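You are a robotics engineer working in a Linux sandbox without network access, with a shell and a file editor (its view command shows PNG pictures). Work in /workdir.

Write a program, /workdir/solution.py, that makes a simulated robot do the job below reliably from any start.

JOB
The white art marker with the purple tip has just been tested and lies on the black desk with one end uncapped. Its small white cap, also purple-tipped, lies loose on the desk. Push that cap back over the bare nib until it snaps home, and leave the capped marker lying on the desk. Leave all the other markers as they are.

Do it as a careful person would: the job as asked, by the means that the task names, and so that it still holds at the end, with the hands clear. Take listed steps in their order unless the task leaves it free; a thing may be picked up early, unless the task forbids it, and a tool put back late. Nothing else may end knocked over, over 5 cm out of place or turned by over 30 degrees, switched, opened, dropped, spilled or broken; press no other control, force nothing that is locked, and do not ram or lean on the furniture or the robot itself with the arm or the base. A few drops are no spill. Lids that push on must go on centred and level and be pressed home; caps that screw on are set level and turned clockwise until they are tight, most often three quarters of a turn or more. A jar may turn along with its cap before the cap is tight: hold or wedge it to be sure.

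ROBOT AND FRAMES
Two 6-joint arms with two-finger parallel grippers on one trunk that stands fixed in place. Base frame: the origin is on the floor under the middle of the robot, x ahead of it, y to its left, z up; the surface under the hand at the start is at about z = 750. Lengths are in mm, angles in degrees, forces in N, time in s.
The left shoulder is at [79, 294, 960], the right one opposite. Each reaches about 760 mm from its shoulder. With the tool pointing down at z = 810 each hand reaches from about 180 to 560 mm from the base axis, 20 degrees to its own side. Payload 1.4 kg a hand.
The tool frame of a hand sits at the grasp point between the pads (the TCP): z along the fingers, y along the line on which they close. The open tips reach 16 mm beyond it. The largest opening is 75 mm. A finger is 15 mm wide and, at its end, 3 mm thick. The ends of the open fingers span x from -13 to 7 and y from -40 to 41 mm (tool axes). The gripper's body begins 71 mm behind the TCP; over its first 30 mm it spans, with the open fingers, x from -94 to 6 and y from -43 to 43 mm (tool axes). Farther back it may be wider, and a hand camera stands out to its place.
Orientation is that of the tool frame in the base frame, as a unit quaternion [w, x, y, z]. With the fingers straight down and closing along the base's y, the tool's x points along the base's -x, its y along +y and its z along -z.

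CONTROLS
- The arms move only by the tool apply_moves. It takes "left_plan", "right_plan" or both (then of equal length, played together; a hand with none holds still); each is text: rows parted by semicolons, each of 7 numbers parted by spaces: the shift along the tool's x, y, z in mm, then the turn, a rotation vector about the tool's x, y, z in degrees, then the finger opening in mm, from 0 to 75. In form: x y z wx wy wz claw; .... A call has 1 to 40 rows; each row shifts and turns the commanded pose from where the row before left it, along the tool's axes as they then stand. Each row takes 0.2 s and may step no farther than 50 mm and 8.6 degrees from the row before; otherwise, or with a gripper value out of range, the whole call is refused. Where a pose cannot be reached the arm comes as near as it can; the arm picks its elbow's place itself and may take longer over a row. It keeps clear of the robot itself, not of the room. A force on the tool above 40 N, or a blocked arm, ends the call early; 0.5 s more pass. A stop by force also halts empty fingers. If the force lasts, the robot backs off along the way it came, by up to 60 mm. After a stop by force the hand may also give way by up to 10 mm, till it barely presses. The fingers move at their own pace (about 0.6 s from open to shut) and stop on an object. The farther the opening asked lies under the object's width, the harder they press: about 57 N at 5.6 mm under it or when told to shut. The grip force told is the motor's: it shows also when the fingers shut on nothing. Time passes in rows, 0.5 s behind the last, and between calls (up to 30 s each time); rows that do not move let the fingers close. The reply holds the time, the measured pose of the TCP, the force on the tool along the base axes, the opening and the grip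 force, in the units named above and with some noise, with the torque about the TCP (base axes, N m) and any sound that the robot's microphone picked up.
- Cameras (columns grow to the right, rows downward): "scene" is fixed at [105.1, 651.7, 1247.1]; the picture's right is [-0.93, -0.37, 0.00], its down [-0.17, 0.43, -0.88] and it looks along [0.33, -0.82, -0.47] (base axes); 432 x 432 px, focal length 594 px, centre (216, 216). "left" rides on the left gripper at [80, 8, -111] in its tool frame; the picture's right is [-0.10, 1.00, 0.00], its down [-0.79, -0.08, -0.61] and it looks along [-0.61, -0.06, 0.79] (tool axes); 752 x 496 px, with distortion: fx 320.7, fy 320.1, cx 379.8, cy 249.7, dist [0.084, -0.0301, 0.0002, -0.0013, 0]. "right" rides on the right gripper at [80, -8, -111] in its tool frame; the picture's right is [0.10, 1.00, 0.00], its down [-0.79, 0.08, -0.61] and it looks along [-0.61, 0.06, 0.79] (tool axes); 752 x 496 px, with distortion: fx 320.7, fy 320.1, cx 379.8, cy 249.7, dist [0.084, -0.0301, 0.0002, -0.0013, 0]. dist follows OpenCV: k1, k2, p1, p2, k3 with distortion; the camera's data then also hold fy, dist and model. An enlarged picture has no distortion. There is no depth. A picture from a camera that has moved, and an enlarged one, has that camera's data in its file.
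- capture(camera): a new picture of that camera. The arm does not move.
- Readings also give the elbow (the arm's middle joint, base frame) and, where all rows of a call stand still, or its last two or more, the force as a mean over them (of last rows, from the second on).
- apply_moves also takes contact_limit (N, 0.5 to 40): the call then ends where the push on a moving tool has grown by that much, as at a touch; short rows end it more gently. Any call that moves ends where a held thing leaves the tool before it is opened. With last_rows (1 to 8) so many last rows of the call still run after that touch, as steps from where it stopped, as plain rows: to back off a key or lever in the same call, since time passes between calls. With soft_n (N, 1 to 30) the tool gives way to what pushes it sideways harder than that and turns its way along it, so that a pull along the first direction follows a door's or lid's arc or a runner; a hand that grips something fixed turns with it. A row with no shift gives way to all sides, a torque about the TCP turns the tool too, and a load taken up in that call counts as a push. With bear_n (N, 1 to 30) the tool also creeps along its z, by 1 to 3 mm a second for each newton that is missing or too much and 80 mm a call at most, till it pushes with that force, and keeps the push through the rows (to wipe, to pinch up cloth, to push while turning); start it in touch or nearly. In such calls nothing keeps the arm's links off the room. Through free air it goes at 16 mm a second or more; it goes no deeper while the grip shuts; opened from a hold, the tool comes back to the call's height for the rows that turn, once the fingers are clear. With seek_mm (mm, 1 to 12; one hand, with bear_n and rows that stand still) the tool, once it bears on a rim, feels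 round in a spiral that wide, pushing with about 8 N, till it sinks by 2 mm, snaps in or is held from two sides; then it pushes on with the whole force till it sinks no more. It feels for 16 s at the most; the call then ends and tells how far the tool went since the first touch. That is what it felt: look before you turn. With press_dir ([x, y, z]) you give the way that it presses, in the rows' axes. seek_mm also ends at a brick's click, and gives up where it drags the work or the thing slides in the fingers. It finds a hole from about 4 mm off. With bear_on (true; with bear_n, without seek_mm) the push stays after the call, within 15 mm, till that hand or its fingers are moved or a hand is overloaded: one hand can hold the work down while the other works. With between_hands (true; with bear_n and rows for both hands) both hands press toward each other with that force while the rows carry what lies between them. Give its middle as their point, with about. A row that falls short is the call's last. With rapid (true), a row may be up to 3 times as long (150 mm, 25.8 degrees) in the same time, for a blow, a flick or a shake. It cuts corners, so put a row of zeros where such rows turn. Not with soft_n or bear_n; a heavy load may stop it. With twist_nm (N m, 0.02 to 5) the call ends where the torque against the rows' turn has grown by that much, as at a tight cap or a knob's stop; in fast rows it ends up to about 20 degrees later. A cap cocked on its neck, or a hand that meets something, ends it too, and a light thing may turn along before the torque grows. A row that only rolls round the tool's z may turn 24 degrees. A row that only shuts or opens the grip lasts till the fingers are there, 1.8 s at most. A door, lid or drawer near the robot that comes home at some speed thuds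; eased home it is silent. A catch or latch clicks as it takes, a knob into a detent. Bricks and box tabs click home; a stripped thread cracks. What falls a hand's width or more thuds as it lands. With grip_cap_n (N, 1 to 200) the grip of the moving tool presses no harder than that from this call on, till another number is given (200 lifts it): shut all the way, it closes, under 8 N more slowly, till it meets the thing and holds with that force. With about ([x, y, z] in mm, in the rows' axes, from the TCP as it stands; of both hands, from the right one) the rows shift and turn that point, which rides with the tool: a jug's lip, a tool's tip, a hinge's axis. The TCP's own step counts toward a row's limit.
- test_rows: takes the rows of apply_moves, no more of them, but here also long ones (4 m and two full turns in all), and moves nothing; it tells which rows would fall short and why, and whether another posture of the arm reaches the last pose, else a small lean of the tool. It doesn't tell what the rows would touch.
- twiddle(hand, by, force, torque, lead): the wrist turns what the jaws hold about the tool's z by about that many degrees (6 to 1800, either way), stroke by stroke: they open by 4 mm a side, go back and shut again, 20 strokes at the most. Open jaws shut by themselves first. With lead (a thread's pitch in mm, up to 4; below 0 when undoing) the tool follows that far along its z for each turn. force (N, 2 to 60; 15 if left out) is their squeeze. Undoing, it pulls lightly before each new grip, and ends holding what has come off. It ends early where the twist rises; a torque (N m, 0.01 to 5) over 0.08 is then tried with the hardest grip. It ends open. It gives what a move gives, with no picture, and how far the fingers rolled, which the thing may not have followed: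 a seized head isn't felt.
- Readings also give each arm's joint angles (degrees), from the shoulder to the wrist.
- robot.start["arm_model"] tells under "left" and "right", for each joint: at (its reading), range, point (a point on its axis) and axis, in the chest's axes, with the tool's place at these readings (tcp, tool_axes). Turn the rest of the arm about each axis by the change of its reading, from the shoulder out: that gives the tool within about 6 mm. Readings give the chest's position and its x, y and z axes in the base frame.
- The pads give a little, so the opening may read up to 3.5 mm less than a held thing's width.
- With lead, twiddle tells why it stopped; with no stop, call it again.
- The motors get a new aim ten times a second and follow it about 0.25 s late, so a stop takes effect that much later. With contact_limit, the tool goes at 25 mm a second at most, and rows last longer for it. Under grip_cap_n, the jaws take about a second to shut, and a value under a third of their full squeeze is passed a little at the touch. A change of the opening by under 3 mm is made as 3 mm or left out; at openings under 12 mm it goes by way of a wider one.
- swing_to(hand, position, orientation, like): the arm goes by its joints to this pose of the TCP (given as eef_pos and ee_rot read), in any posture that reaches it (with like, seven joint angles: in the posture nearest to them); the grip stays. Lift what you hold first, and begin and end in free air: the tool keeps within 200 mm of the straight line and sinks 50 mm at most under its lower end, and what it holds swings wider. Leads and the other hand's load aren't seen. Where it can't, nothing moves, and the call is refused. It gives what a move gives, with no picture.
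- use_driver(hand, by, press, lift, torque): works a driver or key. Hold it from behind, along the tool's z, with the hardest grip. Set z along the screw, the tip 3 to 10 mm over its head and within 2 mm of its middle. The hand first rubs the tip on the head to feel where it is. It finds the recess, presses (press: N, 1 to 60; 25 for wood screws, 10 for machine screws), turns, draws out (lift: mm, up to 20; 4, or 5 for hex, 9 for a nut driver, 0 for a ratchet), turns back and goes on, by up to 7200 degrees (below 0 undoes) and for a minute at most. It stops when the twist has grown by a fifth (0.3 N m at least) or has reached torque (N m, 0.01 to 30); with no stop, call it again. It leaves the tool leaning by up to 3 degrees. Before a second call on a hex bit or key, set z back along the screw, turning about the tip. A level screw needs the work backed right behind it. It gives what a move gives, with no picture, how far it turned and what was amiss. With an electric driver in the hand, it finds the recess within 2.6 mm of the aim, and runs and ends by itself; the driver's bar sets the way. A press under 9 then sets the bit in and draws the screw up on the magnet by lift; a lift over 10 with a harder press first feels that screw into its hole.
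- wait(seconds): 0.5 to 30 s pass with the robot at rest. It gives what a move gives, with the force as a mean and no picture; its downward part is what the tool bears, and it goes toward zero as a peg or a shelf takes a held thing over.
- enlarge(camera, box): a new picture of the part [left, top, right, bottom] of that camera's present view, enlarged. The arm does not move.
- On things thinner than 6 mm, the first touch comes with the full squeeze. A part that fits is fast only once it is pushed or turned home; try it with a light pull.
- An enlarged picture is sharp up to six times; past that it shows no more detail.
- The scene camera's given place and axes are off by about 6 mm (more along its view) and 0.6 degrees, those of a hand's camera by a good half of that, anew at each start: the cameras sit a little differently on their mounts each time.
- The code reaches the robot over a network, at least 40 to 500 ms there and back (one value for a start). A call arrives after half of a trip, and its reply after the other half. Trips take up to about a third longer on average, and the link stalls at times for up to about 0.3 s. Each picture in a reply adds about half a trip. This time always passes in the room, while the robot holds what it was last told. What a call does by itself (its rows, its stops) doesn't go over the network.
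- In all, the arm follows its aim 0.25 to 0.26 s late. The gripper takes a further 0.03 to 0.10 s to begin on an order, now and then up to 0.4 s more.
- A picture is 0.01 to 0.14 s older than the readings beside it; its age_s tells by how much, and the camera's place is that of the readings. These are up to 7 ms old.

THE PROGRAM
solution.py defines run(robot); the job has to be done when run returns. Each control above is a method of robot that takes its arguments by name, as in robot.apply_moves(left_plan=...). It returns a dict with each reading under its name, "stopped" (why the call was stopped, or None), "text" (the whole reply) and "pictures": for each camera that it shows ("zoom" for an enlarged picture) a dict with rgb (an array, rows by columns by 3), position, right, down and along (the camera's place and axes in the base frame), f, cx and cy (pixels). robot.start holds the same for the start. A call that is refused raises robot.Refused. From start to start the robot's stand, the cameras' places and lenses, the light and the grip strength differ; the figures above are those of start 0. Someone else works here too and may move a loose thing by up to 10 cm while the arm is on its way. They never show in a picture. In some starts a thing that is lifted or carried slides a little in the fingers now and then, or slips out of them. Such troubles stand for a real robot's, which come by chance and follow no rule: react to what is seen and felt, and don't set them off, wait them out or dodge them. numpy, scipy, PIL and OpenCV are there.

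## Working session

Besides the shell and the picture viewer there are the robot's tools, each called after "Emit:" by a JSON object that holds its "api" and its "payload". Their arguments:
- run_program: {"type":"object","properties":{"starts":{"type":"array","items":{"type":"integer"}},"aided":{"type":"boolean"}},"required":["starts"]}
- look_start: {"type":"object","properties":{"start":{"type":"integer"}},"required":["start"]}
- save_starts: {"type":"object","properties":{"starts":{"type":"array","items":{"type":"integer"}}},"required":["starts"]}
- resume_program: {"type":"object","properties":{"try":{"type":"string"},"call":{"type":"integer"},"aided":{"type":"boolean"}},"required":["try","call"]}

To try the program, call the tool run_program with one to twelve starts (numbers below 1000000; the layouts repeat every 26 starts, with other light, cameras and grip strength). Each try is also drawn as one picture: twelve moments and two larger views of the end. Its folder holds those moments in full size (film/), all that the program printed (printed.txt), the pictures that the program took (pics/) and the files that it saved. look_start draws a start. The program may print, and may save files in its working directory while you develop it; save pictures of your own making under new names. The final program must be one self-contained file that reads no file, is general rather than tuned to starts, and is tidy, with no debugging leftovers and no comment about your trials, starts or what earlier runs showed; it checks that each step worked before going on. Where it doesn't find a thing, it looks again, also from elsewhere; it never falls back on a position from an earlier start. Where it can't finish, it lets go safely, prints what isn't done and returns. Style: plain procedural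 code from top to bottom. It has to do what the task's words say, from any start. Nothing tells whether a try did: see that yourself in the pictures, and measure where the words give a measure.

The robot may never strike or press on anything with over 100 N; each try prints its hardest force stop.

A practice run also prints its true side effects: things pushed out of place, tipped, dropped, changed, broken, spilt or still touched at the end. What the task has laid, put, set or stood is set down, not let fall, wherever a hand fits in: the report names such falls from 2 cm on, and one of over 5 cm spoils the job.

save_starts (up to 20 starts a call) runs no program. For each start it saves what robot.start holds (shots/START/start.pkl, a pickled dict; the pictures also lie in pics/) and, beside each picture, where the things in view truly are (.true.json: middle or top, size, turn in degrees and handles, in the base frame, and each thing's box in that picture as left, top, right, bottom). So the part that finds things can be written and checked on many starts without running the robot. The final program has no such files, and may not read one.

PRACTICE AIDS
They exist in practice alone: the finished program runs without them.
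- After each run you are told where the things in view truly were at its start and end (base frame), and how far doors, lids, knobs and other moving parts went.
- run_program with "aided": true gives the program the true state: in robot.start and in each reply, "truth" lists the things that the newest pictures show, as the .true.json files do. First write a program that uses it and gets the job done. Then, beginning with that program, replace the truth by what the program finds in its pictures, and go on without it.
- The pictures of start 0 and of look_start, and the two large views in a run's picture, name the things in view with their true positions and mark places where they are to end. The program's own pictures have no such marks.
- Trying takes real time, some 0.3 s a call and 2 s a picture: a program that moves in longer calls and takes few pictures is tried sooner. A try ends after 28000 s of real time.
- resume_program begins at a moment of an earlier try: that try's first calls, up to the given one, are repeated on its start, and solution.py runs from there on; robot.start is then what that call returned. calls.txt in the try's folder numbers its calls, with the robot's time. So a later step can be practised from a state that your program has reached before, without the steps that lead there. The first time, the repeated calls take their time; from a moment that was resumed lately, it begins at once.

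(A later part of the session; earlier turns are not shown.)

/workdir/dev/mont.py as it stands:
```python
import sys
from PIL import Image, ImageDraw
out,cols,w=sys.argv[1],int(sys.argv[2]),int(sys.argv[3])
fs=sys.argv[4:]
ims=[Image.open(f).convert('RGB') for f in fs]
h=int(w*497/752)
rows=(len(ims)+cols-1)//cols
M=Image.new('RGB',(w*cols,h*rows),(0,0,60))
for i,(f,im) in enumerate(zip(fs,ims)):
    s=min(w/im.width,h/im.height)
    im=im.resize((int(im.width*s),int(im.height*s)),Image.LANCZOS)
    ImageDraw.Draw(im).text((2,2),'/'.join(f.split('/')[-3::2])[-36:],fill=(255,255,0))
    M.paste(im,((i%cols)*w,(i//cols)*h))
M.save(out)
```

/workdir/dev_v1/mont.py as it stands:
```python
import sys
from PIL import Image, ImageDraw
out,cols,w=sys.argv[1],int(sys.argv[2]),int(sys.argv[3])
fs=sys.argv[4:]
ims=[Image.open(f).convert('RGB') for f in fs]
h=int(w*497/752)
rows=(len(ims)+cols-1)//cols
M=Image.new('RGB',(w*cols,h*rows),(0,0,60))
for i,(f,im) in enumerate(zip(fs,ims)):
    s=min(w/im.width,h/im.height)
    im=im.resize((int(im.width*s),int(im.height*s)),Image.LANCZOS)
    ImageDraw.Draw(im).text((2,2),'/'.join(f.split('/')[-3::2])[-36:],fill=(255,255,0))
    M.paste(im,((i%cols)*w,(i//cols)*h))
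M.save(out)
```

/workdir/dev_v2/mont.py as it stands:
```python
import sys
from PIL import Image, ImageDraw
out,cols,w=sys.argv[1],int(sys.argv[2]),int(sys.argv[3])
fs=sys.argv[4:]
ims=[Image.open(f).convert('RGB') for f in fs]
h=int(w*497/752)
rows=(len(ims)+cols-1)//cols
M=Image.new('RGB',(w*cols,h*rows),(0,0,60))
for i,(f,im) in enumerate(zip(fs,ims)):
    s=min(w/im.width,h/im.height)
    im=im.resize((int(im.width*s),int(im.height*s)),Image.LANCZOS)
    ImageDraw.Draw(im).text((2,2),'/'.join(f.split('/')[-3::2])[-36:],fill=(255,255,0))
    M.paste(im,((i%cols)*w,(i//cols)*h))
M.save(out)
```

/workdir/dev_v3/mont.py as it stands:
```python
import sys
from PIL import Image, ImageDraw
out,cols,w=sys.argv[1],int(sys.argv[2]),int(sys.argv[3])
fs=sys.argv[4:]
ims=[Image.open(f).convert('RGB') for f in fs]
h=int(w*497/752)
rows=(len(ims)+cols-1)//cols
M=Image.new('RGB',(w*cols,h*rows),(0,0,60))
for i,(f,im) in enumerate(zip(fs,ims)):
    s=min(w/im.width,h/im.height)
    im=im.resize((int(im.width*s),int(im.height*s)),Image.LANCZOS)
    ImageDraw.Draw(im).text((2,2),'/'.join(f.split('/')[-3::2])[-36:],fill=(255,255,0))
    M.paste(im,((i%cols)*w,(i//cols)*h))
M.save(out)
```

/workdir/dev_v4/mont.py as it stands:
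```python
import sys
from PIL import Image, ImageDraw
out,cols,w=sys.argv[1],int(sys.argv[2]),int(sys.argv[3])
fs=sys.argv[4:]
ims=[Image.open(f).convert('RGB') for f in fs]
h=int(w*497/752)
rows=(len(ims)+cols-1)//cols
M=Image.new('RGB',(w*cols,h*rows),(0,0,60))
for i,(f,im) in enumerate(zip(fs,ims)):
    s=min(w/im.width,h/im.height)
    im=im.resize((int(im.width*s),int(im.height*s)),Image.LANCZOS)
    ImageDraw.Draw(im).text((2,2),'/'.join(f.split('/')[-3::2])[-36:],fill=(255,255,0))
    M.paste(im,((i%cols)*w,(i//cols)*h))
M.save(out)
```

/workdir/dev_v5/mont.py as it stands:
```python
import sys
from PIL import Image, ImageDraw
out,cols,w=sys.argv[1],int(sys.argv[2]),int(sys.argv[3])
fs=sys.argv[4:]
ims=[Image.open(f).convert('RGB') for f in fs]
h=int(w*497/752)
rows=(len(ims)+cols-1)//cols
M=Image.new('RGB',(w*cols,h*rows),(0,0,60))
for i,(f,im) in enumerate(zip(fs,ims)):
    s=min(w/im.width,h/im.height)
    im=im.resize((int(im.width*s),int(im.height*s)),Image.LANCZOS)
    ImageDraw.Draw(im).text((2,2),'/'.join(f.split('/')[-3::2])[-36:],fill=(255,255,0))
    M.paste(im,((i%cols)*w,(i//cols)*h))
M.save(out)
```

Emit:
{"api": "run_program", "payload": {"starts": [2718,31415,58246,99120,182337,264051,377708,519862,700413,868955]}}

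```text
start 2718: the program ran to its end; ended at 189 s after 117 calls; force stops 0; side effects: none; picture: runs/018_start2718/film.png
truly, at the start (base frame, mm): purple-tipped art marker middle [350.0, 80.0, 757.0], turned -90.0 degrees; fine end cap middle [330.0, -40.0, 765.0], turned -90.0 degrees; chisel end cap middle [290.0, 80.0, 757.0], turned 90.0 degrees; spare paper sheet middle [525.0, -201.0, 750.0], its own corners [[423.0, -50.0, 750.0], [418.0, -347.0, 750.0], [628.0, -351.0, 750.0], [633.0, -54.0, 750.0]], 100% lying open; paper sheet middle [528.0, -198.0, 750.0], its own corners [[423.0, -50.0, 750.0], [423.0, -347.0, 752.0], [633.0, -346.0, 752.0], [633.0, -49.0, 750.0]], 100% lying open; chisel end cap middle [651.0, -152.0, 757.0], turned 92.0 degrees; chisel end cap middle [651.0, -168.0, 757.0], turned 92.0 degrees; chisel end cap middle [651.0, -136.0, 757.0], turned 93.0 degrees; chisel end cap middle [650.0, -120.0, 757.0], turned 94.0 degrees; chisel end cap middle [651.0, -200.0, 757.0], turned 92.0 degrees; chisel end cap middle [650.0, -104.0, 757.0], turned 94.0 degrees; chisel end cap middle [654.0, -184.0, 757.0], turned 92.0 degrees; chisel end cap middle [650.0, -88.0, 757.0], turned 94.0 degrees; chisel end cap middle [652.0, -216.0, 757.0], turned 92.0 degrees; chisel end cap middle [652.0, -232.0, 757.0], turned 91.0 degrees; chisel end cap middle [651.0, -248.0, 757.0], turned 91.0 degrees
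truly, at the end (base frame, mm): purple-tipped art marker middle [348.0, 81.0, 757.0], turned -90.0 degrees; spare paper sheet middle [525.0, -201.0, 750.0], its own corners [[423.0, -50.0, 750.0], [418.0, -347.0, 750.0], [628.0, -351.0, 750.0], [633.0, -54.0, 750.0]], 100% lying open; paper sheet middle [528.0, -198.0, 750.0], its own corners [[423.0, -50.0, 750.0], [423.0, -347.0, 752.0], [633.0, -346.0, 752.0], [633.0, -49.0, 750.0]], 100% lying open; front pen pot middle [530.0, -478.0, 807.0], turned -55.0 degrees; fine end cap middle [408.0, 81.0, 757.0], turned -90.0 degrees; chisel end cap middle [288.0, 82.0, 757.0], turned 90.0 degrees; small whiteboard middle [545.0, 512.0, 754.0], turned -87.0 degrees; back pen pot middle [627.0, -458.0, 807.0], turned -70.0 degrees; chisel end cap middle [650.0, -296.0, 757.0], turned 91.0 degrees; navy-capped Dolmiska whiteboard marker middle [628.0, -473.0, 816.0], turned -90.0 degrees; chisel end cap middle [650.0, -280.0, 757.0], turned 91.0 degrees; chisel end cap middle [650.0, -264.0, 757.0], turned 91.0 degrees; chisel end cap middle [651.0, -248.0, 757.0], turned 91.0 degrees; chisel end cap middle [652.0, -232.0, 757.0], turned 91.0 degrees; chisel end cap middle [652.0, -216.0, 757.0], turned 92.0 degrees; chisel end cap middle [651.0, -200.0, 757.0], turned 92.0 degrees
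The cap is home and the marker lies on the desk.

start 31415: the program ran to its end; ended at 241 s after 118 calls; force stops 0; side effects: none; picture: runs/018_start31415/film.png
truly, at the start (base frame, mm): purple-tipped art marker middle [400.0, 80.0, 757.0], turned -90.0 degrees; fine end cap middle [380.0, -40.0, 765.0], turned -90.0 degrees; chisel end cap middle [340.0, 80.0, 757.0], turned 90.0 degrees; spare paper sheet middle [575.0, -201.0, 750.0], its own corners [[473.0, -50.0, 750.0], [468.0, -347.0, 750.0], [678.0, -351.0, 750.0], [683.0, -54.0, 750.0]], 100% lying open; paper sheet middle [578.0, -198.0, 750.0], its own corners [[473.0, -50.0, 750.0], [473.0, -347.0, 752.0], [683.0, -346.0, 752.0], [683.0, -49.0, 750.0]], 100% lying open; chisel end cap middle [700.0, -120.0, 757.0], turned 94.0 degrees; chisel end cap middle [700.0, -104.0, 757.0], turned 94.0 degrees; chisel end cap middle [700.0, -88.0, 757.0], turned 94.0 degrees; chisel end cap middle [701.0, -136.0, 757.0], turned 93.0 degrees; chisel end cap middle [701.0, -152.0, 757.0], turned 92.0 degrees; chisel end cap middle [701.0, -168.0, 757.0], turned 92.0 degrees; chisel end cap middle [699.0, -56.0, 757.0], turned 94.0 degrees
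truly, at the end (base frame, mm): purple-tipped art marker middle [399.0, 84.0, 757.0], turned -90.0 degrees; chisel end cap middle [339.0, 84.0, 757.0], turned 90.0 degrees; fine end cap middle [459.0, 84.0, 757.0], turned -90.0 degrees; spare paper sheet middle [575.0, -201.0, 750.0], its own corners [[473.0, -50.0, 750.0], [468.0, -347.0, 750.0], [678.0, -351.0, 750.0], [683.0, -54.0, 750.0]], 100% lying open; paper sheet middle [578.0, -198.0, 750.0], its own corners [[473.0, -50.0, 750.0], [473.0, -347.0, 752.0], [683.0, -346.0, 752.0], [683.0, -49.0, 750.0]], 100% lying open; front pen pot middle [580.0, -478.0, 807.0], turned -55.0 degrees; small whiteboard middle [595.0, 512.0, 754.0], turned -87.0 degrees; back pen pot middle [677.0, -458.0, 807.0], turned -70.0 degrees; chisel end cap middle [700.0, -296.0, 757.0], turned 91.0 degrees; chisel end cap middle [700.0, -280.0, 757.0], turned 91.0 degrees; marker cap middle [703.0, -481.0, 868.0], turned -90.0 degrees; red-capped Inkwold pocket-clip whiteboard marker middle [749.0, -329.0, 758.0], turned -89.0 degrees; blue-capped Inkwold pocket-clip whiteboard marker middle [754.0, -311.0, 758.0], turned -89.0 degrees; black-capped Inkwold pocket-clip whiteboard marker middle [754.0, -346.0, 758.0], turned -89.0 degrees; pink-tipped art marker middle [760.0, -294.0, 757.0], turned -89.0 degrees; teal-tipped art marker middle [760.0, -278.0, 757.0], turned -89.0 degrees
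The cap is home and the marker lies on the desk.

start 58246: the program ran to its end; ended at 194 s after 129 calls; force stops 0; side effects: none; picture: runs/018_start58246/film.png
truly, at the start (base frame, mm): purple-tipped art marker middle [350.0, 130.0, 757.0], turned -90.0 degrees; fine end cap middle [330.0, 10.0, 765.0], turned -90.0 degrees; chisel end cap middle [290.0, 130.0, 757.0], turned 90.0 degrees; spare paper sheet middle [525.0, -151.0, 750.0], its own corners [[423.0, 0.0, 750.0], [418.0, -297.0, 750.0], [628.0, -301.0, 750.0], [633.0, -4.0, 750.0]], 100% lying open; paper sheet middle [528.0, -148.0, 750.0], its own corners [[423.0, 0.0, 750.0], [423.0, -297.0, 752.0], [633.0, -296.0, 752.0], [633.0, 1.0, 750.0]], 100% lying open; chisel end cap middle [650.0, -38.0, 757.0], turned 94.0 degrees; chisel end cap middle [650.0, -54.0, 757.0], turned 94.0 degrees; chisel end cap middle [650.0, -70.0, 757.0], turned 94.0 degrees; chisel end cap middle [649.0, -6.0, 757.0], turned 94.0 degrees; chisel end cap middle [651.0, -86.0, 757.0], turned 93.0 degrees; chisel end cap middle [651.0, -102.0, 757.0], turned 92.0 degrees; chisel end cap middle [653.0, -166.0, 757.0], turned 92.0 degrees; chisel end cap middle [652.0, -182.0, 757.0], turned 91.0 degrees; small whiteboard middle [545.0, 562.0, 754.0], turned -87.0 degrees; chisel end cap middle [651.0, -198.0, 757.0], turned 91.0 degrees; chisel end cap middle [650.0, -214.0, 757.0], turned 91.0 degrees
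truly, at the end (base frame, mm): purple-tipped art marker middle [348.0, 130.0, 757.0], turned -90.0 degrees; chisel end cap middle [288.0, 130.0, 757.0], turned 90.0 degrees; fine end cap middle [409.0, 130.0, 757.0], turned -90.0 degrees; front pen pot middle [530.0, -428.0, 807.0], turned -55.0 degrees; spare paper sheet middle [525.0, -151.0, 750.0], its own corners [[423.0, 0.0, 750.0], [418.0, -297.0, 750.0], [628.0, -301.0, 750.0], [633.0, -4.0, 750.0]], 100% lying open; paper sheet middle [528.0, -148.0, 750.0], its own corners [[423.0, 0.0, 750.0], [423.0, -297.0, 752.0], [633.0, -296.0, 752.0], [633.0, 1.0, 750.0]], 100% lying open; navy-capped Dolmiska whiteboard marker middle [628.0, -423.0, 816.0], turned -90.0 degrees; back pen pot middle [627.0, -408.0, 807.0], turned -70.0 degrees; chisel end cap middle [650.0, -246.0, 757.0], turned 91.0 degrees; chisel end cap middle [650.0, -230.0, 757.0], turned 91.0 degrees; chisel end cap middle [650.0, -214.0, 757.0], turned 91.0 degrees; chisel end cap middle [651.0, -198.0, 757.0], turned 91.0 degrees; small whiteboard middle [545.0, 562.0, 754.0], turned -87.0 degrees; chisel end cap middle [652.0, -182.0, 757.0], turned 91.0 degrees; chisel end cap middle [653.0, -166.0, 757.0], turned 92.0 degrees; chisel end cap middle [651.0, -150.0, 757.0], turned 92.0 degrees
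The cap is home and the marker lies on the desk.

start 99120: the program ran to its end; ended at 222 s after 117 calls; force stops 0; side effects: none; picture: runs/018_start99120/film.png
truly, at the start (base frame, mm): purple-tipped art marker middle [350.0, 80.0, 757.0], turned -90.0 degrees; fine end cap middle [330.0, -40.0, 765.0], turned -90.0 degrees; chisel end cap middle [290.0, 80.0, 757.0], turned 90.0 degrees; spare paper sheet middle [525.0, -201.0, 750.0], its own corners [[423.0, -50.0, 750.0], [418.0, -347.0, 750.0], [628.0, -351.0, 750.0], [633.0, -54.0, 750.0]], 100% lying open; paper sheet middle [528.0, -198.0, 750.0], its own corners [[423.0, -50.0, 750.0], [423.0, -347.0, 752.0], [633.0, -346.0, 752.0], [633.0, -49.0, 750.0]], 100% lying open; chisel end cap middle [651.0, -152.0, 757.0], turned 92.0 degrees; chisel end cap middle [651.0, -168.0, 757.0], turned 92.0 degrees; chisel end cap middle [651.0, -136.0, 757.0], turned 93.0 degrees; chisel end cap middle [650.0, -120.0, 757.0], turned 94.0 degrees; chisel end cap middle [651.0, -200.0, 757.0], turned 92.0 degrees; chisel end cap middle [650.0, -104.0, 757.0], turned 94.0 degrees; chisel end cap middle [654.0, -184.0, 757.0], turned 92.0 degrees; chisel end cap middle [650.0, -88.0, 757.0], turned 94.0 degrees; chisel end cap middle [652.0, -216.0, 757.0], turned 92.0 degrees; chisel end cap middle [652.0, -232.0, 757.0], turned 91.0 degrees; chisel end cap middle [651.0, -248.0, 757.0], turned 91.0 degrees
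truly, at the end (base frame, mm): purple-tipped art marker middle [351.0, 79.0, 757.0], turned -90.0 degrees; spare paper sheet middle [525.0, -201.0, 750.0], its own corners [[423.0, -50.0, 750.0], [418.0, -347.0, 750.0], [628.0, -351.0, 750.0], [633.0, -54.0, 750.0]], 100% lying open; paper sheet middle [528.0, -198.0, 750.0], its own corners [[423.0, -50.0, 750.0], [423.0, -347.0, 752.0], [633.0, -346.0, 752.0], [633.0, -49.0, 750.0]], 100% lying open; front pen pot middle [530.0, -478.0, 807.0], turned -55.0 degrees; chisel end cap middle [291.0, 79.0, 757.0], turned 90.0 degrees; fine end cap middle [412.0, 79.0, 757.0], turned -90.0 degrees; small whiteboard middle [545.0, 512.0, 754.0], turned -87.0 degrees; back pen pot middle [627.0, -458.0, 807.0], turned -70.0 degrees; chisel end cap middle [650.0, -296.0, 757.0], turned 91.0 degrees; chisel end cap middle [650.0, -280.0, 757.0], turned 91.0 degrees; chisel end cap middle [650.0, -264.0, 757.0], turned 91.0 degrees; chisel end cap middle [651.0, -248.0, 757.0], turned 91.0 degrees; chisel end cap middle [652.0, -232.0, 757.0], turned 91.0 degrees; chisel end cap middle [652.0, -216.0, 757.0], turned 92.0 degrees; marker cap middle [653.0, -481.0, 868.0], turned -90.0 degrees; chisel end cap middle [651.0, -200.0, 757.0], turned 92.0 degrees
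The cap is home and the marker lies on the desk.

start 182337: the program ran to its end; ended at 189 s after 119 calls; force stops 0; side effects: none; picture: runs/018_start182337/film.png
truly, at the start (base frame, mm): purple-tipped art marker middle [350.0, 80.0, 757.0], turned -90.0 degrees; fine end cap middle [330.0, -40.0, 765.0], turned -90.0 degrees; chisel end cap middle [290.0, 80.0, 757.0], turned 90.0 degrees; spare paper sheet middle [525.0, -201.0, 750.0], its own corners [[423.0, -50.0, 750.0], [418.0, -347.0, 750.0], [628.0, -351.0, 750.0], [633.0, -54.0, 750.0]], 100% lying open; paper sheet middle [528.0, -198.0, 750.0], its own corners [[423.0, -50.0, 750.0], [423.0, -347.0, 752.0], [633.0, -346.0, 752.0], [633.0, -49.0, 750.0]], 100% lying open; chisel end cap middle [650.0, -88.0, 757.0], turned 94.0 degrees; chisel end cap middle [650.0, -104.0, 757.0], turned 94.0 degrees; chisel end cap middle [650.0, -120.0, 757.0], turned 94.0 degrees; chisel end cap middle [649.0, -56.0, 757.0], turned 94.0 degrees; chisel end cap middle [651.0, -136.0, 757.0], turned 93.0 degrees; chisel end cap middle [651.0, -152.0, 757.0], turned 92.0 degrees; chisel end cap middle [651.0, -168.0, 757.0], turned 92.0 degrees; chisel end cap middle [654.0, -184.0, 757.0], turned 92.0 degrees; chisel end cap middle [651.0, -200.0, 757.0], turned 92.0 degrees; chisel end cap middle [652.0, -216.0, 757.0], turned 92.0 degrees; chisel end cap middle [652.0, -232.0, 757.0], turned 91.0 degrees
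truly, at the end (base frame, mm): purple-tipped art marker middle [349.0, 83.0, 757.0], turned -90.0 degrees; spare paper sheet middle [525.0, -201.0, 750.0], its own corners [[423.0, -50.0, 750.0], [418.0, -347.0, 750.0], [628.0, -351.0, 750.0], [633.0, -54.0, 750.0]], 100% lying open; paper sheet middle [528.0, -198.0, 750.0], its own corners [[423.0, -50.0, 750.0], [423.0, -347.0, 752.0], [633.0, -346.0, 752.0], [633.0, -49.0, 750.0]], 100% lying open; front pen pot middle [530.0, -478.0, 807.0], turned -55.0 degrees; fine end cap middle [409.0, 83.0, 757.0], turned -90.0 degrees; chisel end cap middle [289.0, 82.0, 757.0], turned 90.0 degrees; small whiteboard middle [545.0, 512.0, 754.0], turned -87.0 degrees; back pen pot middle [627.0, -458.0, 807.0], turned -70.0 degrees; chisel end cap middle [650.0, -296.0, 757.0], turned 91.0 degrees; navy-capped Dolmiska whiteboard marker middle [628.0, -473.0, 816.0], turned -90.0 degrees; chisel end cap middle [650.0, -280.0, 757.0], turned 91.0 degrees; chisel end cap middle [650.0, -264.0, 757.0], turned 91.0 degrees; chisel end cap middle [651.0, -248.0, 757.0], turned 91.0 degrees; chisel end cap middle [652.0, -232.0, 757.0], turned 91.0 degrees; chisel end cap middle [652.0, -216.0, 757.0], turned 92.0 degrees; chisel end cap middle [651.0, -200.0, 757.0], turned 92.0 degrees
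The cap is home and the marker lies on the desk.

start 264051: the program ran to its end; ended at 196 s after 139 calls; force stops 0; side effects: none; picture: runs/018_start264051/film.png
truly, at the start (base frame, mm): purple-tipped art marker middle [400.0, 80.0, 757.0], turned -90.0 degrees; chisel end cap middle [340.0, 80.0, 757.0], turned 90.0 degrees; fine end cap middle [380.0, -40.0, 765.0], turned -90.0 degrees; spare paper sheet middle [575.0, -201.0, 750.0], its own corners [[473.0, -50.0, 750.0], [468.0, -347.0, 750.0], [678.0, -351.0, 750.0], [683.0, -54.0, 750.0]], 100% lying open; paper sheet middle [578.0, -198.0, 750.0], its own corners [[473.0, -50.0, 750.0], [473.0, -347.0, 752.0], [683.0, -346.0, 752.0], [683.0, -49.0, 750.0]], 100% lying open; chisel end cap middle [701.0, -152.0, 757.0], turned 92.0 degrees; chisel end cap middle [701.0, -136.0, 757.0], turned 93.0 degrees; chisel end cap middle [701.0, -168.0, 757.0], turned 92.0 degrees; chisel end cap middle [700.0, -120.0, 757.0], turned 94.0 degrees; chisel end cap middle [700.0, -104.0, 757.0], turned 94.0 degrees; chisel end cap middle [701.0, -200.0, 757.0], turned 92.0 degrees; chisel end cap middle [700.0, -88.0, 757.0], turned 94.0 degrees; chisel end cap middle [704.0, -184.0, 757.0], turned 92.0 degrees; chisel end cap middle [702.0, -216.0, 757.0], turned 92.0 degrees; chisel end cap middle [702.0, -232.0, 757.0], turned 91.0 degrees; chisel end cap middle [699.0, -56.0, 757.0], turned 94.0 degrees
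truly, at the end (base frame, mm): purple-tipped art marker middle [397.0, 81.0, 757.0], turned -90.0 degrees; chisel end cap middle [337.0, 81.0, 757.0], turned 90.0 degrees; fine end cap middle [457.0, 81.0, 757.0], turned -90.0 degrees; spare paper sheet middle [575.0, -201.0, 750.0], its own corners [[473.0, -50.0, 750.0], [468.0, -347.0, 750.0], [678.0, -351.0, 750.0], [683.0, -54.0, 750.0]], 100% lying open; paper sheet middle [578.0, -198.0, 750.0], its own corners [[473.0, -50.0, 750.0], [473.0, -347.0, 752.0], [683.0, -346.0, 752.0], [683.0, -49.0, 750.0]], 100% lying open; front pen pot middle [580.0, -478.0, 807.0], turned -55.0 degrees; small whiteboard middle [595.0, 512.0, 754.0], turned -87.0 degrees; back pen pot middle [677.0, -458.0, 807.0], turned -70.0 degrees; navy-capped Dolmiska whiteboard marker middle [678.0, -473.0, 816.0], turned -90.0 degrees; chisel end cap middle [700.0, -296.0, 757.0], turned 91.0 degrees; chisel end cap middle [700.0, -280.0, 757.0], turned 91.0 degrees; chisel end cap middle [700.0, -264.0, 757.0], turned 91.0 degrees; marker cap middle [703.0, -481.0, 868.0], turned -90.0 degrees; red-capped Inkwold pocket-clip whiteboard marker middle [749.0, -329.0, 758.0], turned -89.0 degrees; blue-capped Inkwold pocket-clip whiteboard marker middle [754.0, -311.0, 758.0], turned -89.0 degrees; black-capped Inkwold pocket-clip whiteboard marker middle [754.0, -346.0, 758.0], turned -89.0 degrees
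The cap is home and the marker lies on the desk.

start 377708: the program ran to its end; ended at 224 s after 132 calls; force stops 0; side effects: none; picture: runs/018_start377708/film.png
truly, at the start (base frame, mm): purple-tipped art marker middle [350.0, 130.0, 757.0], turned -90.0 degrees; fine end cap middle [330.0, 10.0, 765.0], turned -90.0 degrees; chisel end cap middle [290.0, 130.0, 757.0], turned 90.0 degrees; spare paper sheet middle [525.0, -151.0, 750.0], its own corners [[423.0, 0.0, 750.0], [418.0, -297.0, 750.0], [628.0, -301.0, 750.0], [633.0, -4.0, 750.0]], 100% lying open; paper sheet middle [528.0, -148.0, 750.0], its own corners [[423.0, 0.0, 750.0], [423.0, -297.0, 752.0], [633.0, -296.0, 752.0], [633.0, 1.0, 750.0]], 100% lying open; chisel end cap middle [650.0, -70.0, 757.0], turned 94.0 degrees; chisel end cap middle [651.0, -86.0, 757.0], turned 93.0 degrees; chisel end cap middle [650.0, -54.0, 757.0], turned 94.0 degrees; chisel end cap middle [651.0, -102.0, 757.0], turned 92.0 degrees; chisel end cap middle [650.0, -38.0, 757.0], turned 94.0 degrees; chisel end cap middle [651.0, -118.0, 757.0], turned 92.0 degrees; chisel end cap middle [649.0, -6.0, 757.0], turned 94.0 degrees; chisel end cap middle [651.0, -150.0, 757.0], turned 92.0 degrees; chisel end cap middle [654.0, -134.0, 757.0], turned 92.0 degrees; chisel end cap middle [653.0, -166.0, 757.0], turned 92.0 degrees
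truly, at the end (base frame, mm): purple-tipped art marker middle [347.0, 129.0, 757.0], turned -91.0 degrees; fine end cap middle [407.0, 129.0, 757.0], turned -91.0 degrees; chisel end cap middle [287.0, 130.0, 757.0], turned 89.0 degrees; front pen pot middle [530.0, -428.0, 807.0], turned -55.0 degrees; spare paper sheet middle [525.0, -151.0, 750.0], its own corners [[423.0, 0.0, 750.0], [418.0, -297.0, 750.0], [628.0, -301.0, 750.0], [633.0, -4.0, 750.0]], 100% lying open; paper sheet middle [528.0, -148.0, 750.0], its own corners [[423.0, 0.0, 750.0], [423.0, -297.0, 752.0], [633.0, -296.0, 752.0], [633.0, 1.0, 750.0]], 100% lying open; navy-capped Dolmiska whiteboard marker middle [628.0, -423.0, 816.0], turned -90.0 degrees; back pen pot middle [627.0, -408.0, 807.0], turned -70.0 degrees; marker cap middle [653.0, -431.0, 868.0], turned -90.0 degrees; chisel end cap middle [650.0, -246.0, 757.0], turned 91.0 degrees; chisel end cap middle [650.0, -230.0, 757.0], turned 91.0 degrees; chisel end cap middle [650.0, -214.0, 757.0], turned 91.0 degrees; small whiteboard middle [545.0, 562.0, 754.0], turned -87.0 degrees; chisel end cap middle [651.0, -198.0, 757.0], turned 91.0 degrees; chisel end cap middle [652.0, -182.0, 757.0], turned 91.0 degrees; chisel end cap middle [653.0, -166.0, 757.0], turned 92.0 degrees
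The cap is home and the marker lies on the desk.

start 519862: the program ran to its end; ended at 194 s after 124 calls; force stops 0; side effects: none; picture: runs/018_start519862/film.png
truly, at the start (base frame, mm): purple-tipped art marker middle [350.0, 80.0, 757.0], turned -90.0 degrees; fine end cap middle [330.0, -40.0, 765.0], turned -90.0 degrees; spare paper sheet middle [525.0, -201.0, 750.0], its own corners [[423.0, -50.0, 750.0], [418.0, -347.0, 750.0], [628.0, -351.0, 750.0], [633.0, -54.0, 750.0]], 100% lying open; paper sheet middle [528.0, -198.0, 750.0], its own corners [[423.0, -50.0, 750.0], [423.0, -347.0, 752.0], [633.0, -346.0, 752.0], [633.0, -49.0, 750.0]], 100% lying open; chisel end cap middle [290.0, 80.0, 757.0], turned 90.0 degrees; chisel end cap middle [651.0, -152.0, 757.0], turned 92.0 degrees; chisel end cap middle [651.0, -136.0, 757.0], turned 93.0 degrees; chisel end cap middle [650.0, -120.0, 757.0], turned 94.0 degrees; chisel end cap middle [651.0, -168.0, 757.0], turned 92.0 degrees; chisel end cap middle [650.0, -104.0, 757.0], turned 94.0 degrees; chisel end cap middle [650.0, -88.0, 757.0], turned 94.0 degrees; chisel end cap middle [651.0, -200.0, 757.0], turned 92.0 degrees; chisel end cap middle [654.0, -184.0, 757.0], turned 92.0 degrees; chisel end cap middle [652.0, -216.0, 757.0], turned 92.0 degrees; chisel end cap middle [649.0, -56.0, 757.0], turned 94.0 degrees; chisel end cap middle [652.0, -232.0, 757.0], turned 91.0 degrees
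truly, at the end (base frame, mm): purple-tipped art marker middle [350.0, 79.0, 757.0], turned -91.0 degrees; spare paper sheet middle [525.0, -201.0, 750.0], its own corners [[423.0, -50.0, 750.0], [418.0, -347.0, 750.0], [628.0, -351.0, 750.0], [633.0, -54.0, 750.0]], 100% lying open; paper sheet middle [528.0, -198.0, 750.0], its own corners [[423.0, -50.0, 750.0], [423.0, -347.0, 752.0], [633.0, -346.0, 752.0], [633.0, -49.0, 750.0]], 100% lying open; front pen pot middle [530.0, -478.0, 807.0], turned -55.0 degrees; chisel end cap middle [290.0, 80.0, 757.0], turned 89.0 degrees; fine end cap middle [411.0, 79.0, 757.0], turned -91.0 degrees; small whiteboard middle [545.0, 512.0, 754.0], turned -87.0 degrees; back pen pot middle [627.0, -458.0, 807.0], turned -70.0 degrees; navy-capped Dolmiska whiteboard marker middle [628.0, -473.0, 816.0], turned -90.0 degrees; chisel end cap middle [650.0, -296.0, 757.0], turned 91.0 degrees; chisel end cap middle [650.0, -280.0, 757.0], turned 91.0 degrees; chisel end cap middle [650.0, -264.0, 757.0], turned 91.0 degrees; chisel end cap middle [651.0, -248.0, 757.0], turned 91.0 degrees; chisel end cap middle [652.0, -232.0, 757.0], turned 91.0 degrees; chisel end cap middle [652.0, -216.0, 757.0], turned 92.0 degrees; marker cap middle [653.0, -481.0, 868.0], turned -90.0 degrees
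The cap is home and the marker lies on the desk.

start 700413: the program ran to its end; ended at 199 s after 124 calls; force stops 0; side effects: none; picture: runs/018_start700413/film.png
truly, at the start (base frame, mm): purple-tipped art marker middle [350.0, 80.0, 757.0], turned -90.0 degrees; fine end cap middle [330.0, -40.0, 765.0], turned -90.0 degrees; chisel end cap middle [290.0, 80.0, 757.0], turned 90.0 degrees; spare paper sheet middle [525.0, -201.0, 750.0], its own corners [[423.0, -50.0, 750.0], [418.0, -347.0, 750.0], [628.0, -351.0, 750.0], [633.0, -54.0, 750.0]], 100% lying open; paper sheet middle [528.0, -198.0, 750.0], its own corners [[423.0, -50.0, 750.0], [423.0, -347.0, 752.0], [633.0, -346.0, 752.0], [633.0, -49.0, 750.0]], 100% lying open; chisel end cap middle [651.0, -152.0, 757.0], turned 92.0 degrees; chisel end cap middle [651.0, -168.0, 757.0], turned 92.0 degrees; chisel end cap middle [651.0, -136.0, 757.0], turned 93.0 degrees; chisel end cap middle [650.0, -120.0, 757.0], turned 94.0 degrees; chisel end cap middle [650.0, -104.0, 757.0], turned 94.0 degrees; chisel end cap middle [651.0, -200.0, 757.0], turned 92.0 degrees; chisel end cap middle [654.0, -184.0, 757.0], turned 92.0 degrees; chisel end cap middle [650.0, -88.0, 757.0], turned 94.0 degrees; chisel end cap middle [652.0, -216.0, 757.0], turned 92.0 degrees; chisel end cap middle [652.0, -232.0, 757.0], turned 91.0 degrees; chisel end cap middle [651.0, -248.0, 757.0], turned 91.0 degrees
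truly, at the end (base frame, mm): purple-tipped art marker middle [349.0, 79.0, 757.0], turned -90.0 degrees; spare paper sheet middle [525.0, -201.0, 750.0], its own corners [[423.0, -50.0, 750.0], [418.0, -347.0, 750.0], [628.0, -351.0, 750.0], [633.0, -54.0, 750.0]], 100% lying open; paper sheet middle [528.0, -198.0, 750.0], its own corners [[423.0, -50.0, 750.0], [423.0, -347.0, 752.0], [633.0, -346.0, 752.0], [633.0, -49.0, 750.0]], 100% lying open; front pen pot middle [530.0, -478.0, 807.0], turned -55.0 degrees; fine end cap middle [410.0, 79.0, 757.0], turned -90.0 degrees; chisel end cap middle [289.0, 80.0, 757.0], turned 90.0 degrees; small whiteboard middle [545.0, 512.0, 754.0], turned -87.0 degrees; back pen pot middle [627.0, -458.0, 807.0], turned -70.0 degrees; chisel end cap middle [650.0, -296.0, 757.0], turned 91.0 degrees; chisel end cap middle [650.0, -280.0, 757.0], turned 91.0 degrees; chisel end cap middle [650.0, -264.0, 757.0], turned 91.0 degrees; chisel end cap middle [651.0, -248.0, 757.0], turned 91.0 degrees; chisel end cap middle [652.0, -232.0, 757.0], turned 91.0 degrees; marker cap middle [653.0, -481.0, 868.0], turned -90.0 degrees; red-capped Inkwold pocket-clip whiteboard marker middle [699.0, -329.0, 758.0], turned -89.0 degrees; blue-capped Inkwold pocket-clip whiteboard marker middle [704.0, -311.0, 758.0], turned -89.0 degrees
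The cap is home and the marker lies on the desk.

start 868955: the program ran to its end; ended at 197 s after 125 calls; force stops 0; side effects: none; picture: runs/018_start868955/film.png
truly, at the start (base frame, mm): purple-tipped art marker middle [350.0, 130.0, 757.0], turned -90.0 degrees; fine end cap middle [330.0, 10.0, 765.0], turned -90.0 degrees; chisel end cap middle [290.0, 130.0, 757.0], turned 90.0 degrees; spare paper sheet middle [525.0, -151.0, 750.0], its own corners [[423.0, 0.0, 750.0], [418.0, -297.0, 750.0], [628.0, -301.0, 750.0], [633.0, -4.0, 750.0]], 100% lying open; paper sheet middle [528.0, -148.0, 750.0], its own corners [[423.0, 0.0, 750.0], [423.0, -297.0, 752.0], [633.0, -296.0, 752.0], [633.0, 1.0, 750.0]], 100% lying open; chisel end cap middle [650.0, -38.0, 757.0], turned 94.0 degrees; chisel end cap middle [649.0, -6.0, 757.0], turned 94.0 degrees; chisel end cap middle [650.0, -54.0, 757.0], turned 94.0 degrees; chisel end cap middle [650.0, -70.0, 757.0], turned 94.0 degrees; chisel end cap middle [651.0, -86.0, 757.0], turned 93.0 degrees; chisel end cap middle [651.0, -102.0, 757.0], turned 92.0 degrees; chisel end cap middle [651.0, -118.0, 757.0], turned 92.0 degrees
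truly, at the end (base frame, mm): purple-tipped art marker middle [349.0, 132.0, 757.0], turned -90.0 degrees; fine end cap middle [409.0, 133.0, 757.0], turned -89.0 degrees; front pen pot middle [530.0, -428.0, 807.0], turned -55.0 degrees; chisel end cap middle [289.0, 132.0, 757.0], turned 90.0 degrees; spare paper sheet middle [525.0, -151.0, 750.0], its own corners [[423.0, 0.0, 750.0], [418.0, -297.0, 750.0], [628.0, -301.0, 750.0], [633.0, -4.0, 750.0]], 100% lying open; paper sheet middle [528.0, -148.0, 750.0], its own corners [[423.0, 0.0, 750.0], [423.0, -297.0, 752.0], [633.0, -296.0, 752.0], [633.0, 1.0, 750.0]], 100% lying open; back pen pot middle [627.0, -408.0, 807.0], turned -70.0 degrees; chisel end cap middle [650.0, -246.0, 757.0], turned 91.0 degrees; chisel end cap middle [650.0, -230.0, 757.0], turned 91.0 degrees; chisel end cap middle [650.0, -214.0, 757.0], turned 91.0 degrees; small whiteboard middle [545.0, 562.0, 754.0], turned -87.0 degrees; red-capped Inkwold pocket-clip whiteboard marker middle [699.0, -279.0, 758.0], turned -89.0 degrees; black-capped Inkwold pocket-clip whiteboard marker middle [704.0, -296.0, 758.0], turned -89.0 degrees; blue-capped Inkwold pocket-clip whiteboard marker middle [704.0, -261.0, 758.0], turned -89.0 degrees; pink-tipped art marker middle [710.0, -244.0, 757.0], turned -89.0 degrees; teal-tipped art marker middle [710.0, -228.0, 757.0], turned -89.0 degrees
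The cap is home and the marker lies on the desk.
```

```bash
cd /workdir; ls runs/018_start868955 runs/018_start868955/film; head -c 1200 runs/018_start868955/calls.txt; echo; for d in runs/018_*; do echo "$d snaps=$(grep -ci snap $d/calls.txt) thuds=$(grep -ci thud $d/calls.txt) printed: $(cat $d/printed.txt | tr '\n' '|')"; done; md5sum solution.py
```

```text
runs/018_start868955:
calls.txt
film
film.png
pics
printed.txt
solution.py

runs/018_start868955/film:
00_0s.png
01_14s.png
02_32s.png
03_47s.png
04_66s.png
05_78s.png
06_103s.png
07_118s.png
08_132s.png
09_154s.png
10_185s.png
11_197s.png
1 7.2 s apply_moves
2 7.3 s enlarge
3 14.0 s apply_moves
4 14.1 s enlarge
5 20.2 s apply_moves
6 26.6 s apply_moves
7 26.7 s capture
8 27.0 s enlarge
9 27.2 s enlarge
10 32.3 s apply_moves
11 32.4 s enlarge
12 34.5 s apply_moves
13 34.6 s enlarge
14 36.1 s apply_moves
15 36.2 s enlarge
16 37.8 s apply_moves
17 39.4 s apply_moves
18 39.5 s enlarge
19 47.4 s apply_moves
20 47.5 s enlarge
21 48.7 s apply_moves
22 49.5 s apply_moves
23 50.3 s apply_moves
24 51.1 s apply_moves
25 52.1 s apply_moves
26 53.1 s apply_moves
27 53.9 s apply_moves
28 55.3 s apply_moves
29 57.2 s apply_moves
30 65.8 s apply_moves
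31 69.0 s apply_moves
32 69.1 s enlarge
33 71.0 s apply_moves
34 71.1 s enlarge
35 72.6 s apply_moves
36 72.7 s enlarge
37 74.2 s apply_moves
38 75.8 s apply_moves
39 75.9 s enlarge
40 78.4 s apply_moves
41 82.2 s apply_moves
42 82.3 s capture
43 82.5 s enlarge
44 90.3 s apply_moves
45 90.4 s enlarge
46 92.2 s apply_moves
47 92.3 s enlarge
48 93.6 s apply_moves
49 93.7 s enlarge
50 94.8 s apply_moves
51 94.9 s enlarge
52 95.8 s apply_moves
53 96.0 s enlarge
54 97.5 s apply_moves
55 99.1 s apply_moves
56 99.2 s enlarge
57 102.7 s apply_moves
58 102.8 s enlarge
59 103.7 s apply_moves
60
runs/018_start182337 snaps=0 thuds=0 printed: The cap is home and the marker lies on the desk.|
runs/018_start264051 snaps=0 thuds=0 printed: The cap is home and the marker lies on the desk.|
runs/018_start2718 snaps=0 thuds=0 printed: The cap is home and the marker lies on the desk.|
runs/018_start31415 snaps=0 thuds=0 printed: The cap is home and the marker lies on the desk.|
runs/018_start377708 snaps=0 thuds=0 printed: The cap is home and the marker lies on the desk.|
runs/018_start519862 snaps=0 thuds=0 printed: The cap is home and the marker lies on the desk.|
runs/018_start58246 snaps=0 thuds=0 printed: The cap is home and the marker lies on the desk.|
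runs/018_start700413 snaps=0 thuds=0 printed: The cap is home and the marker lies on the desk.|
runs/018_start868955 snaps=0 thuds=0 printed: The cap is home and the marker lies on the desk.|
runs/018_start99120 snaps=0 thuds=0 printed: The cap is home and the marker lies on the desk.|
b81290db6205d4b3e697e6ddd1652557  solution.py
```

View /workdir/runs/018_start868955/film.png

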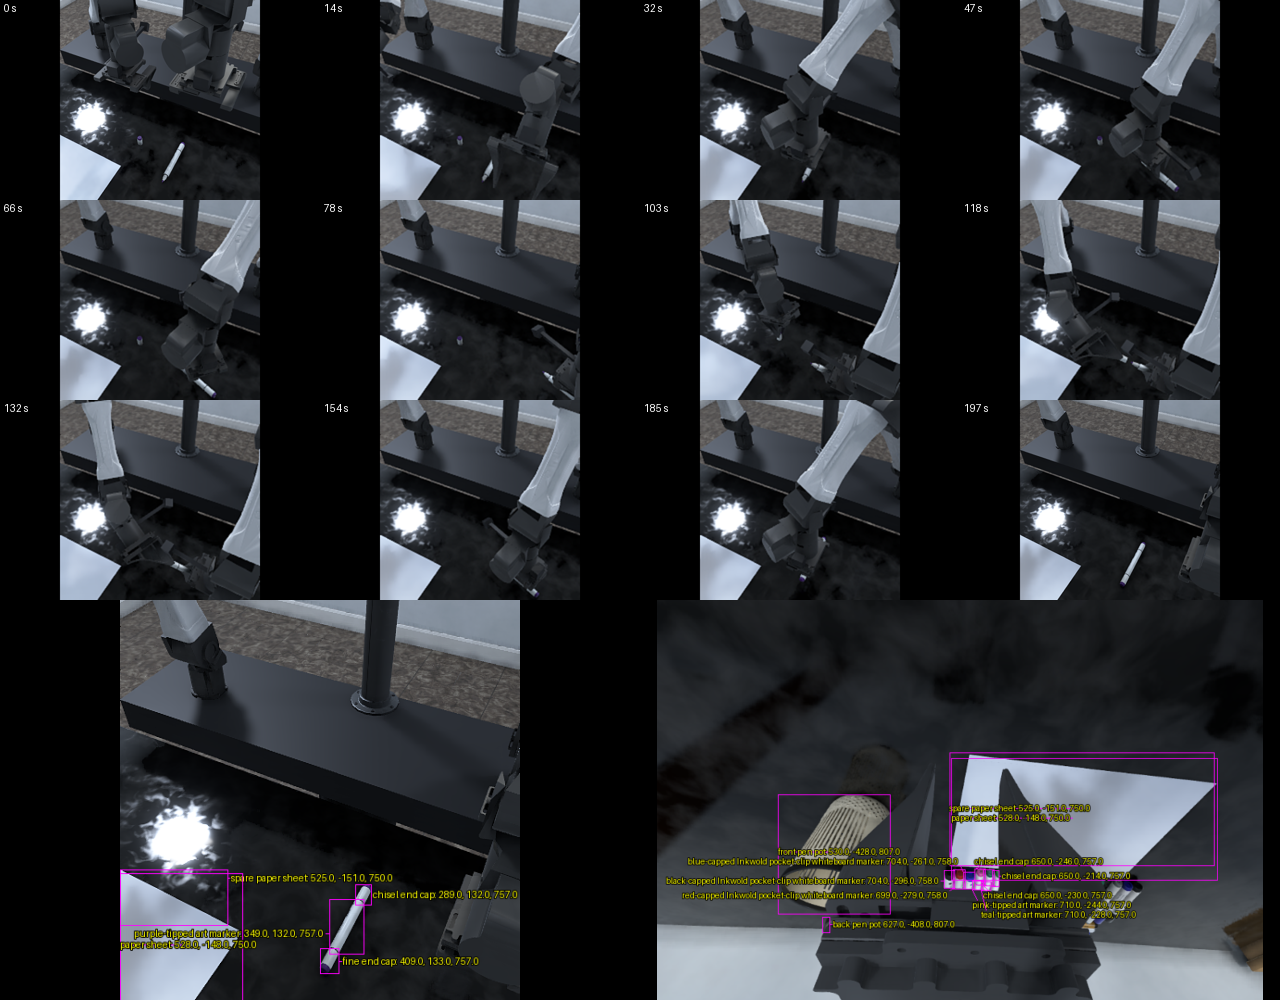

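```bash
cd /workdir; f=""; for d in runs/018_*; do f="$f $(ls $d/pics/*.png | sort | tail -1)"; done; echo $f | tr ' ' '\n' | head -3; python3 dev/mont.py /tmp/m.png 5 320 $f
```

```text
runs/018_start182337/pics/142_zoom.png
runs/018_start264051/pics/162_zoom.png
runs/018_start2718/pics/139_zoom.png
```

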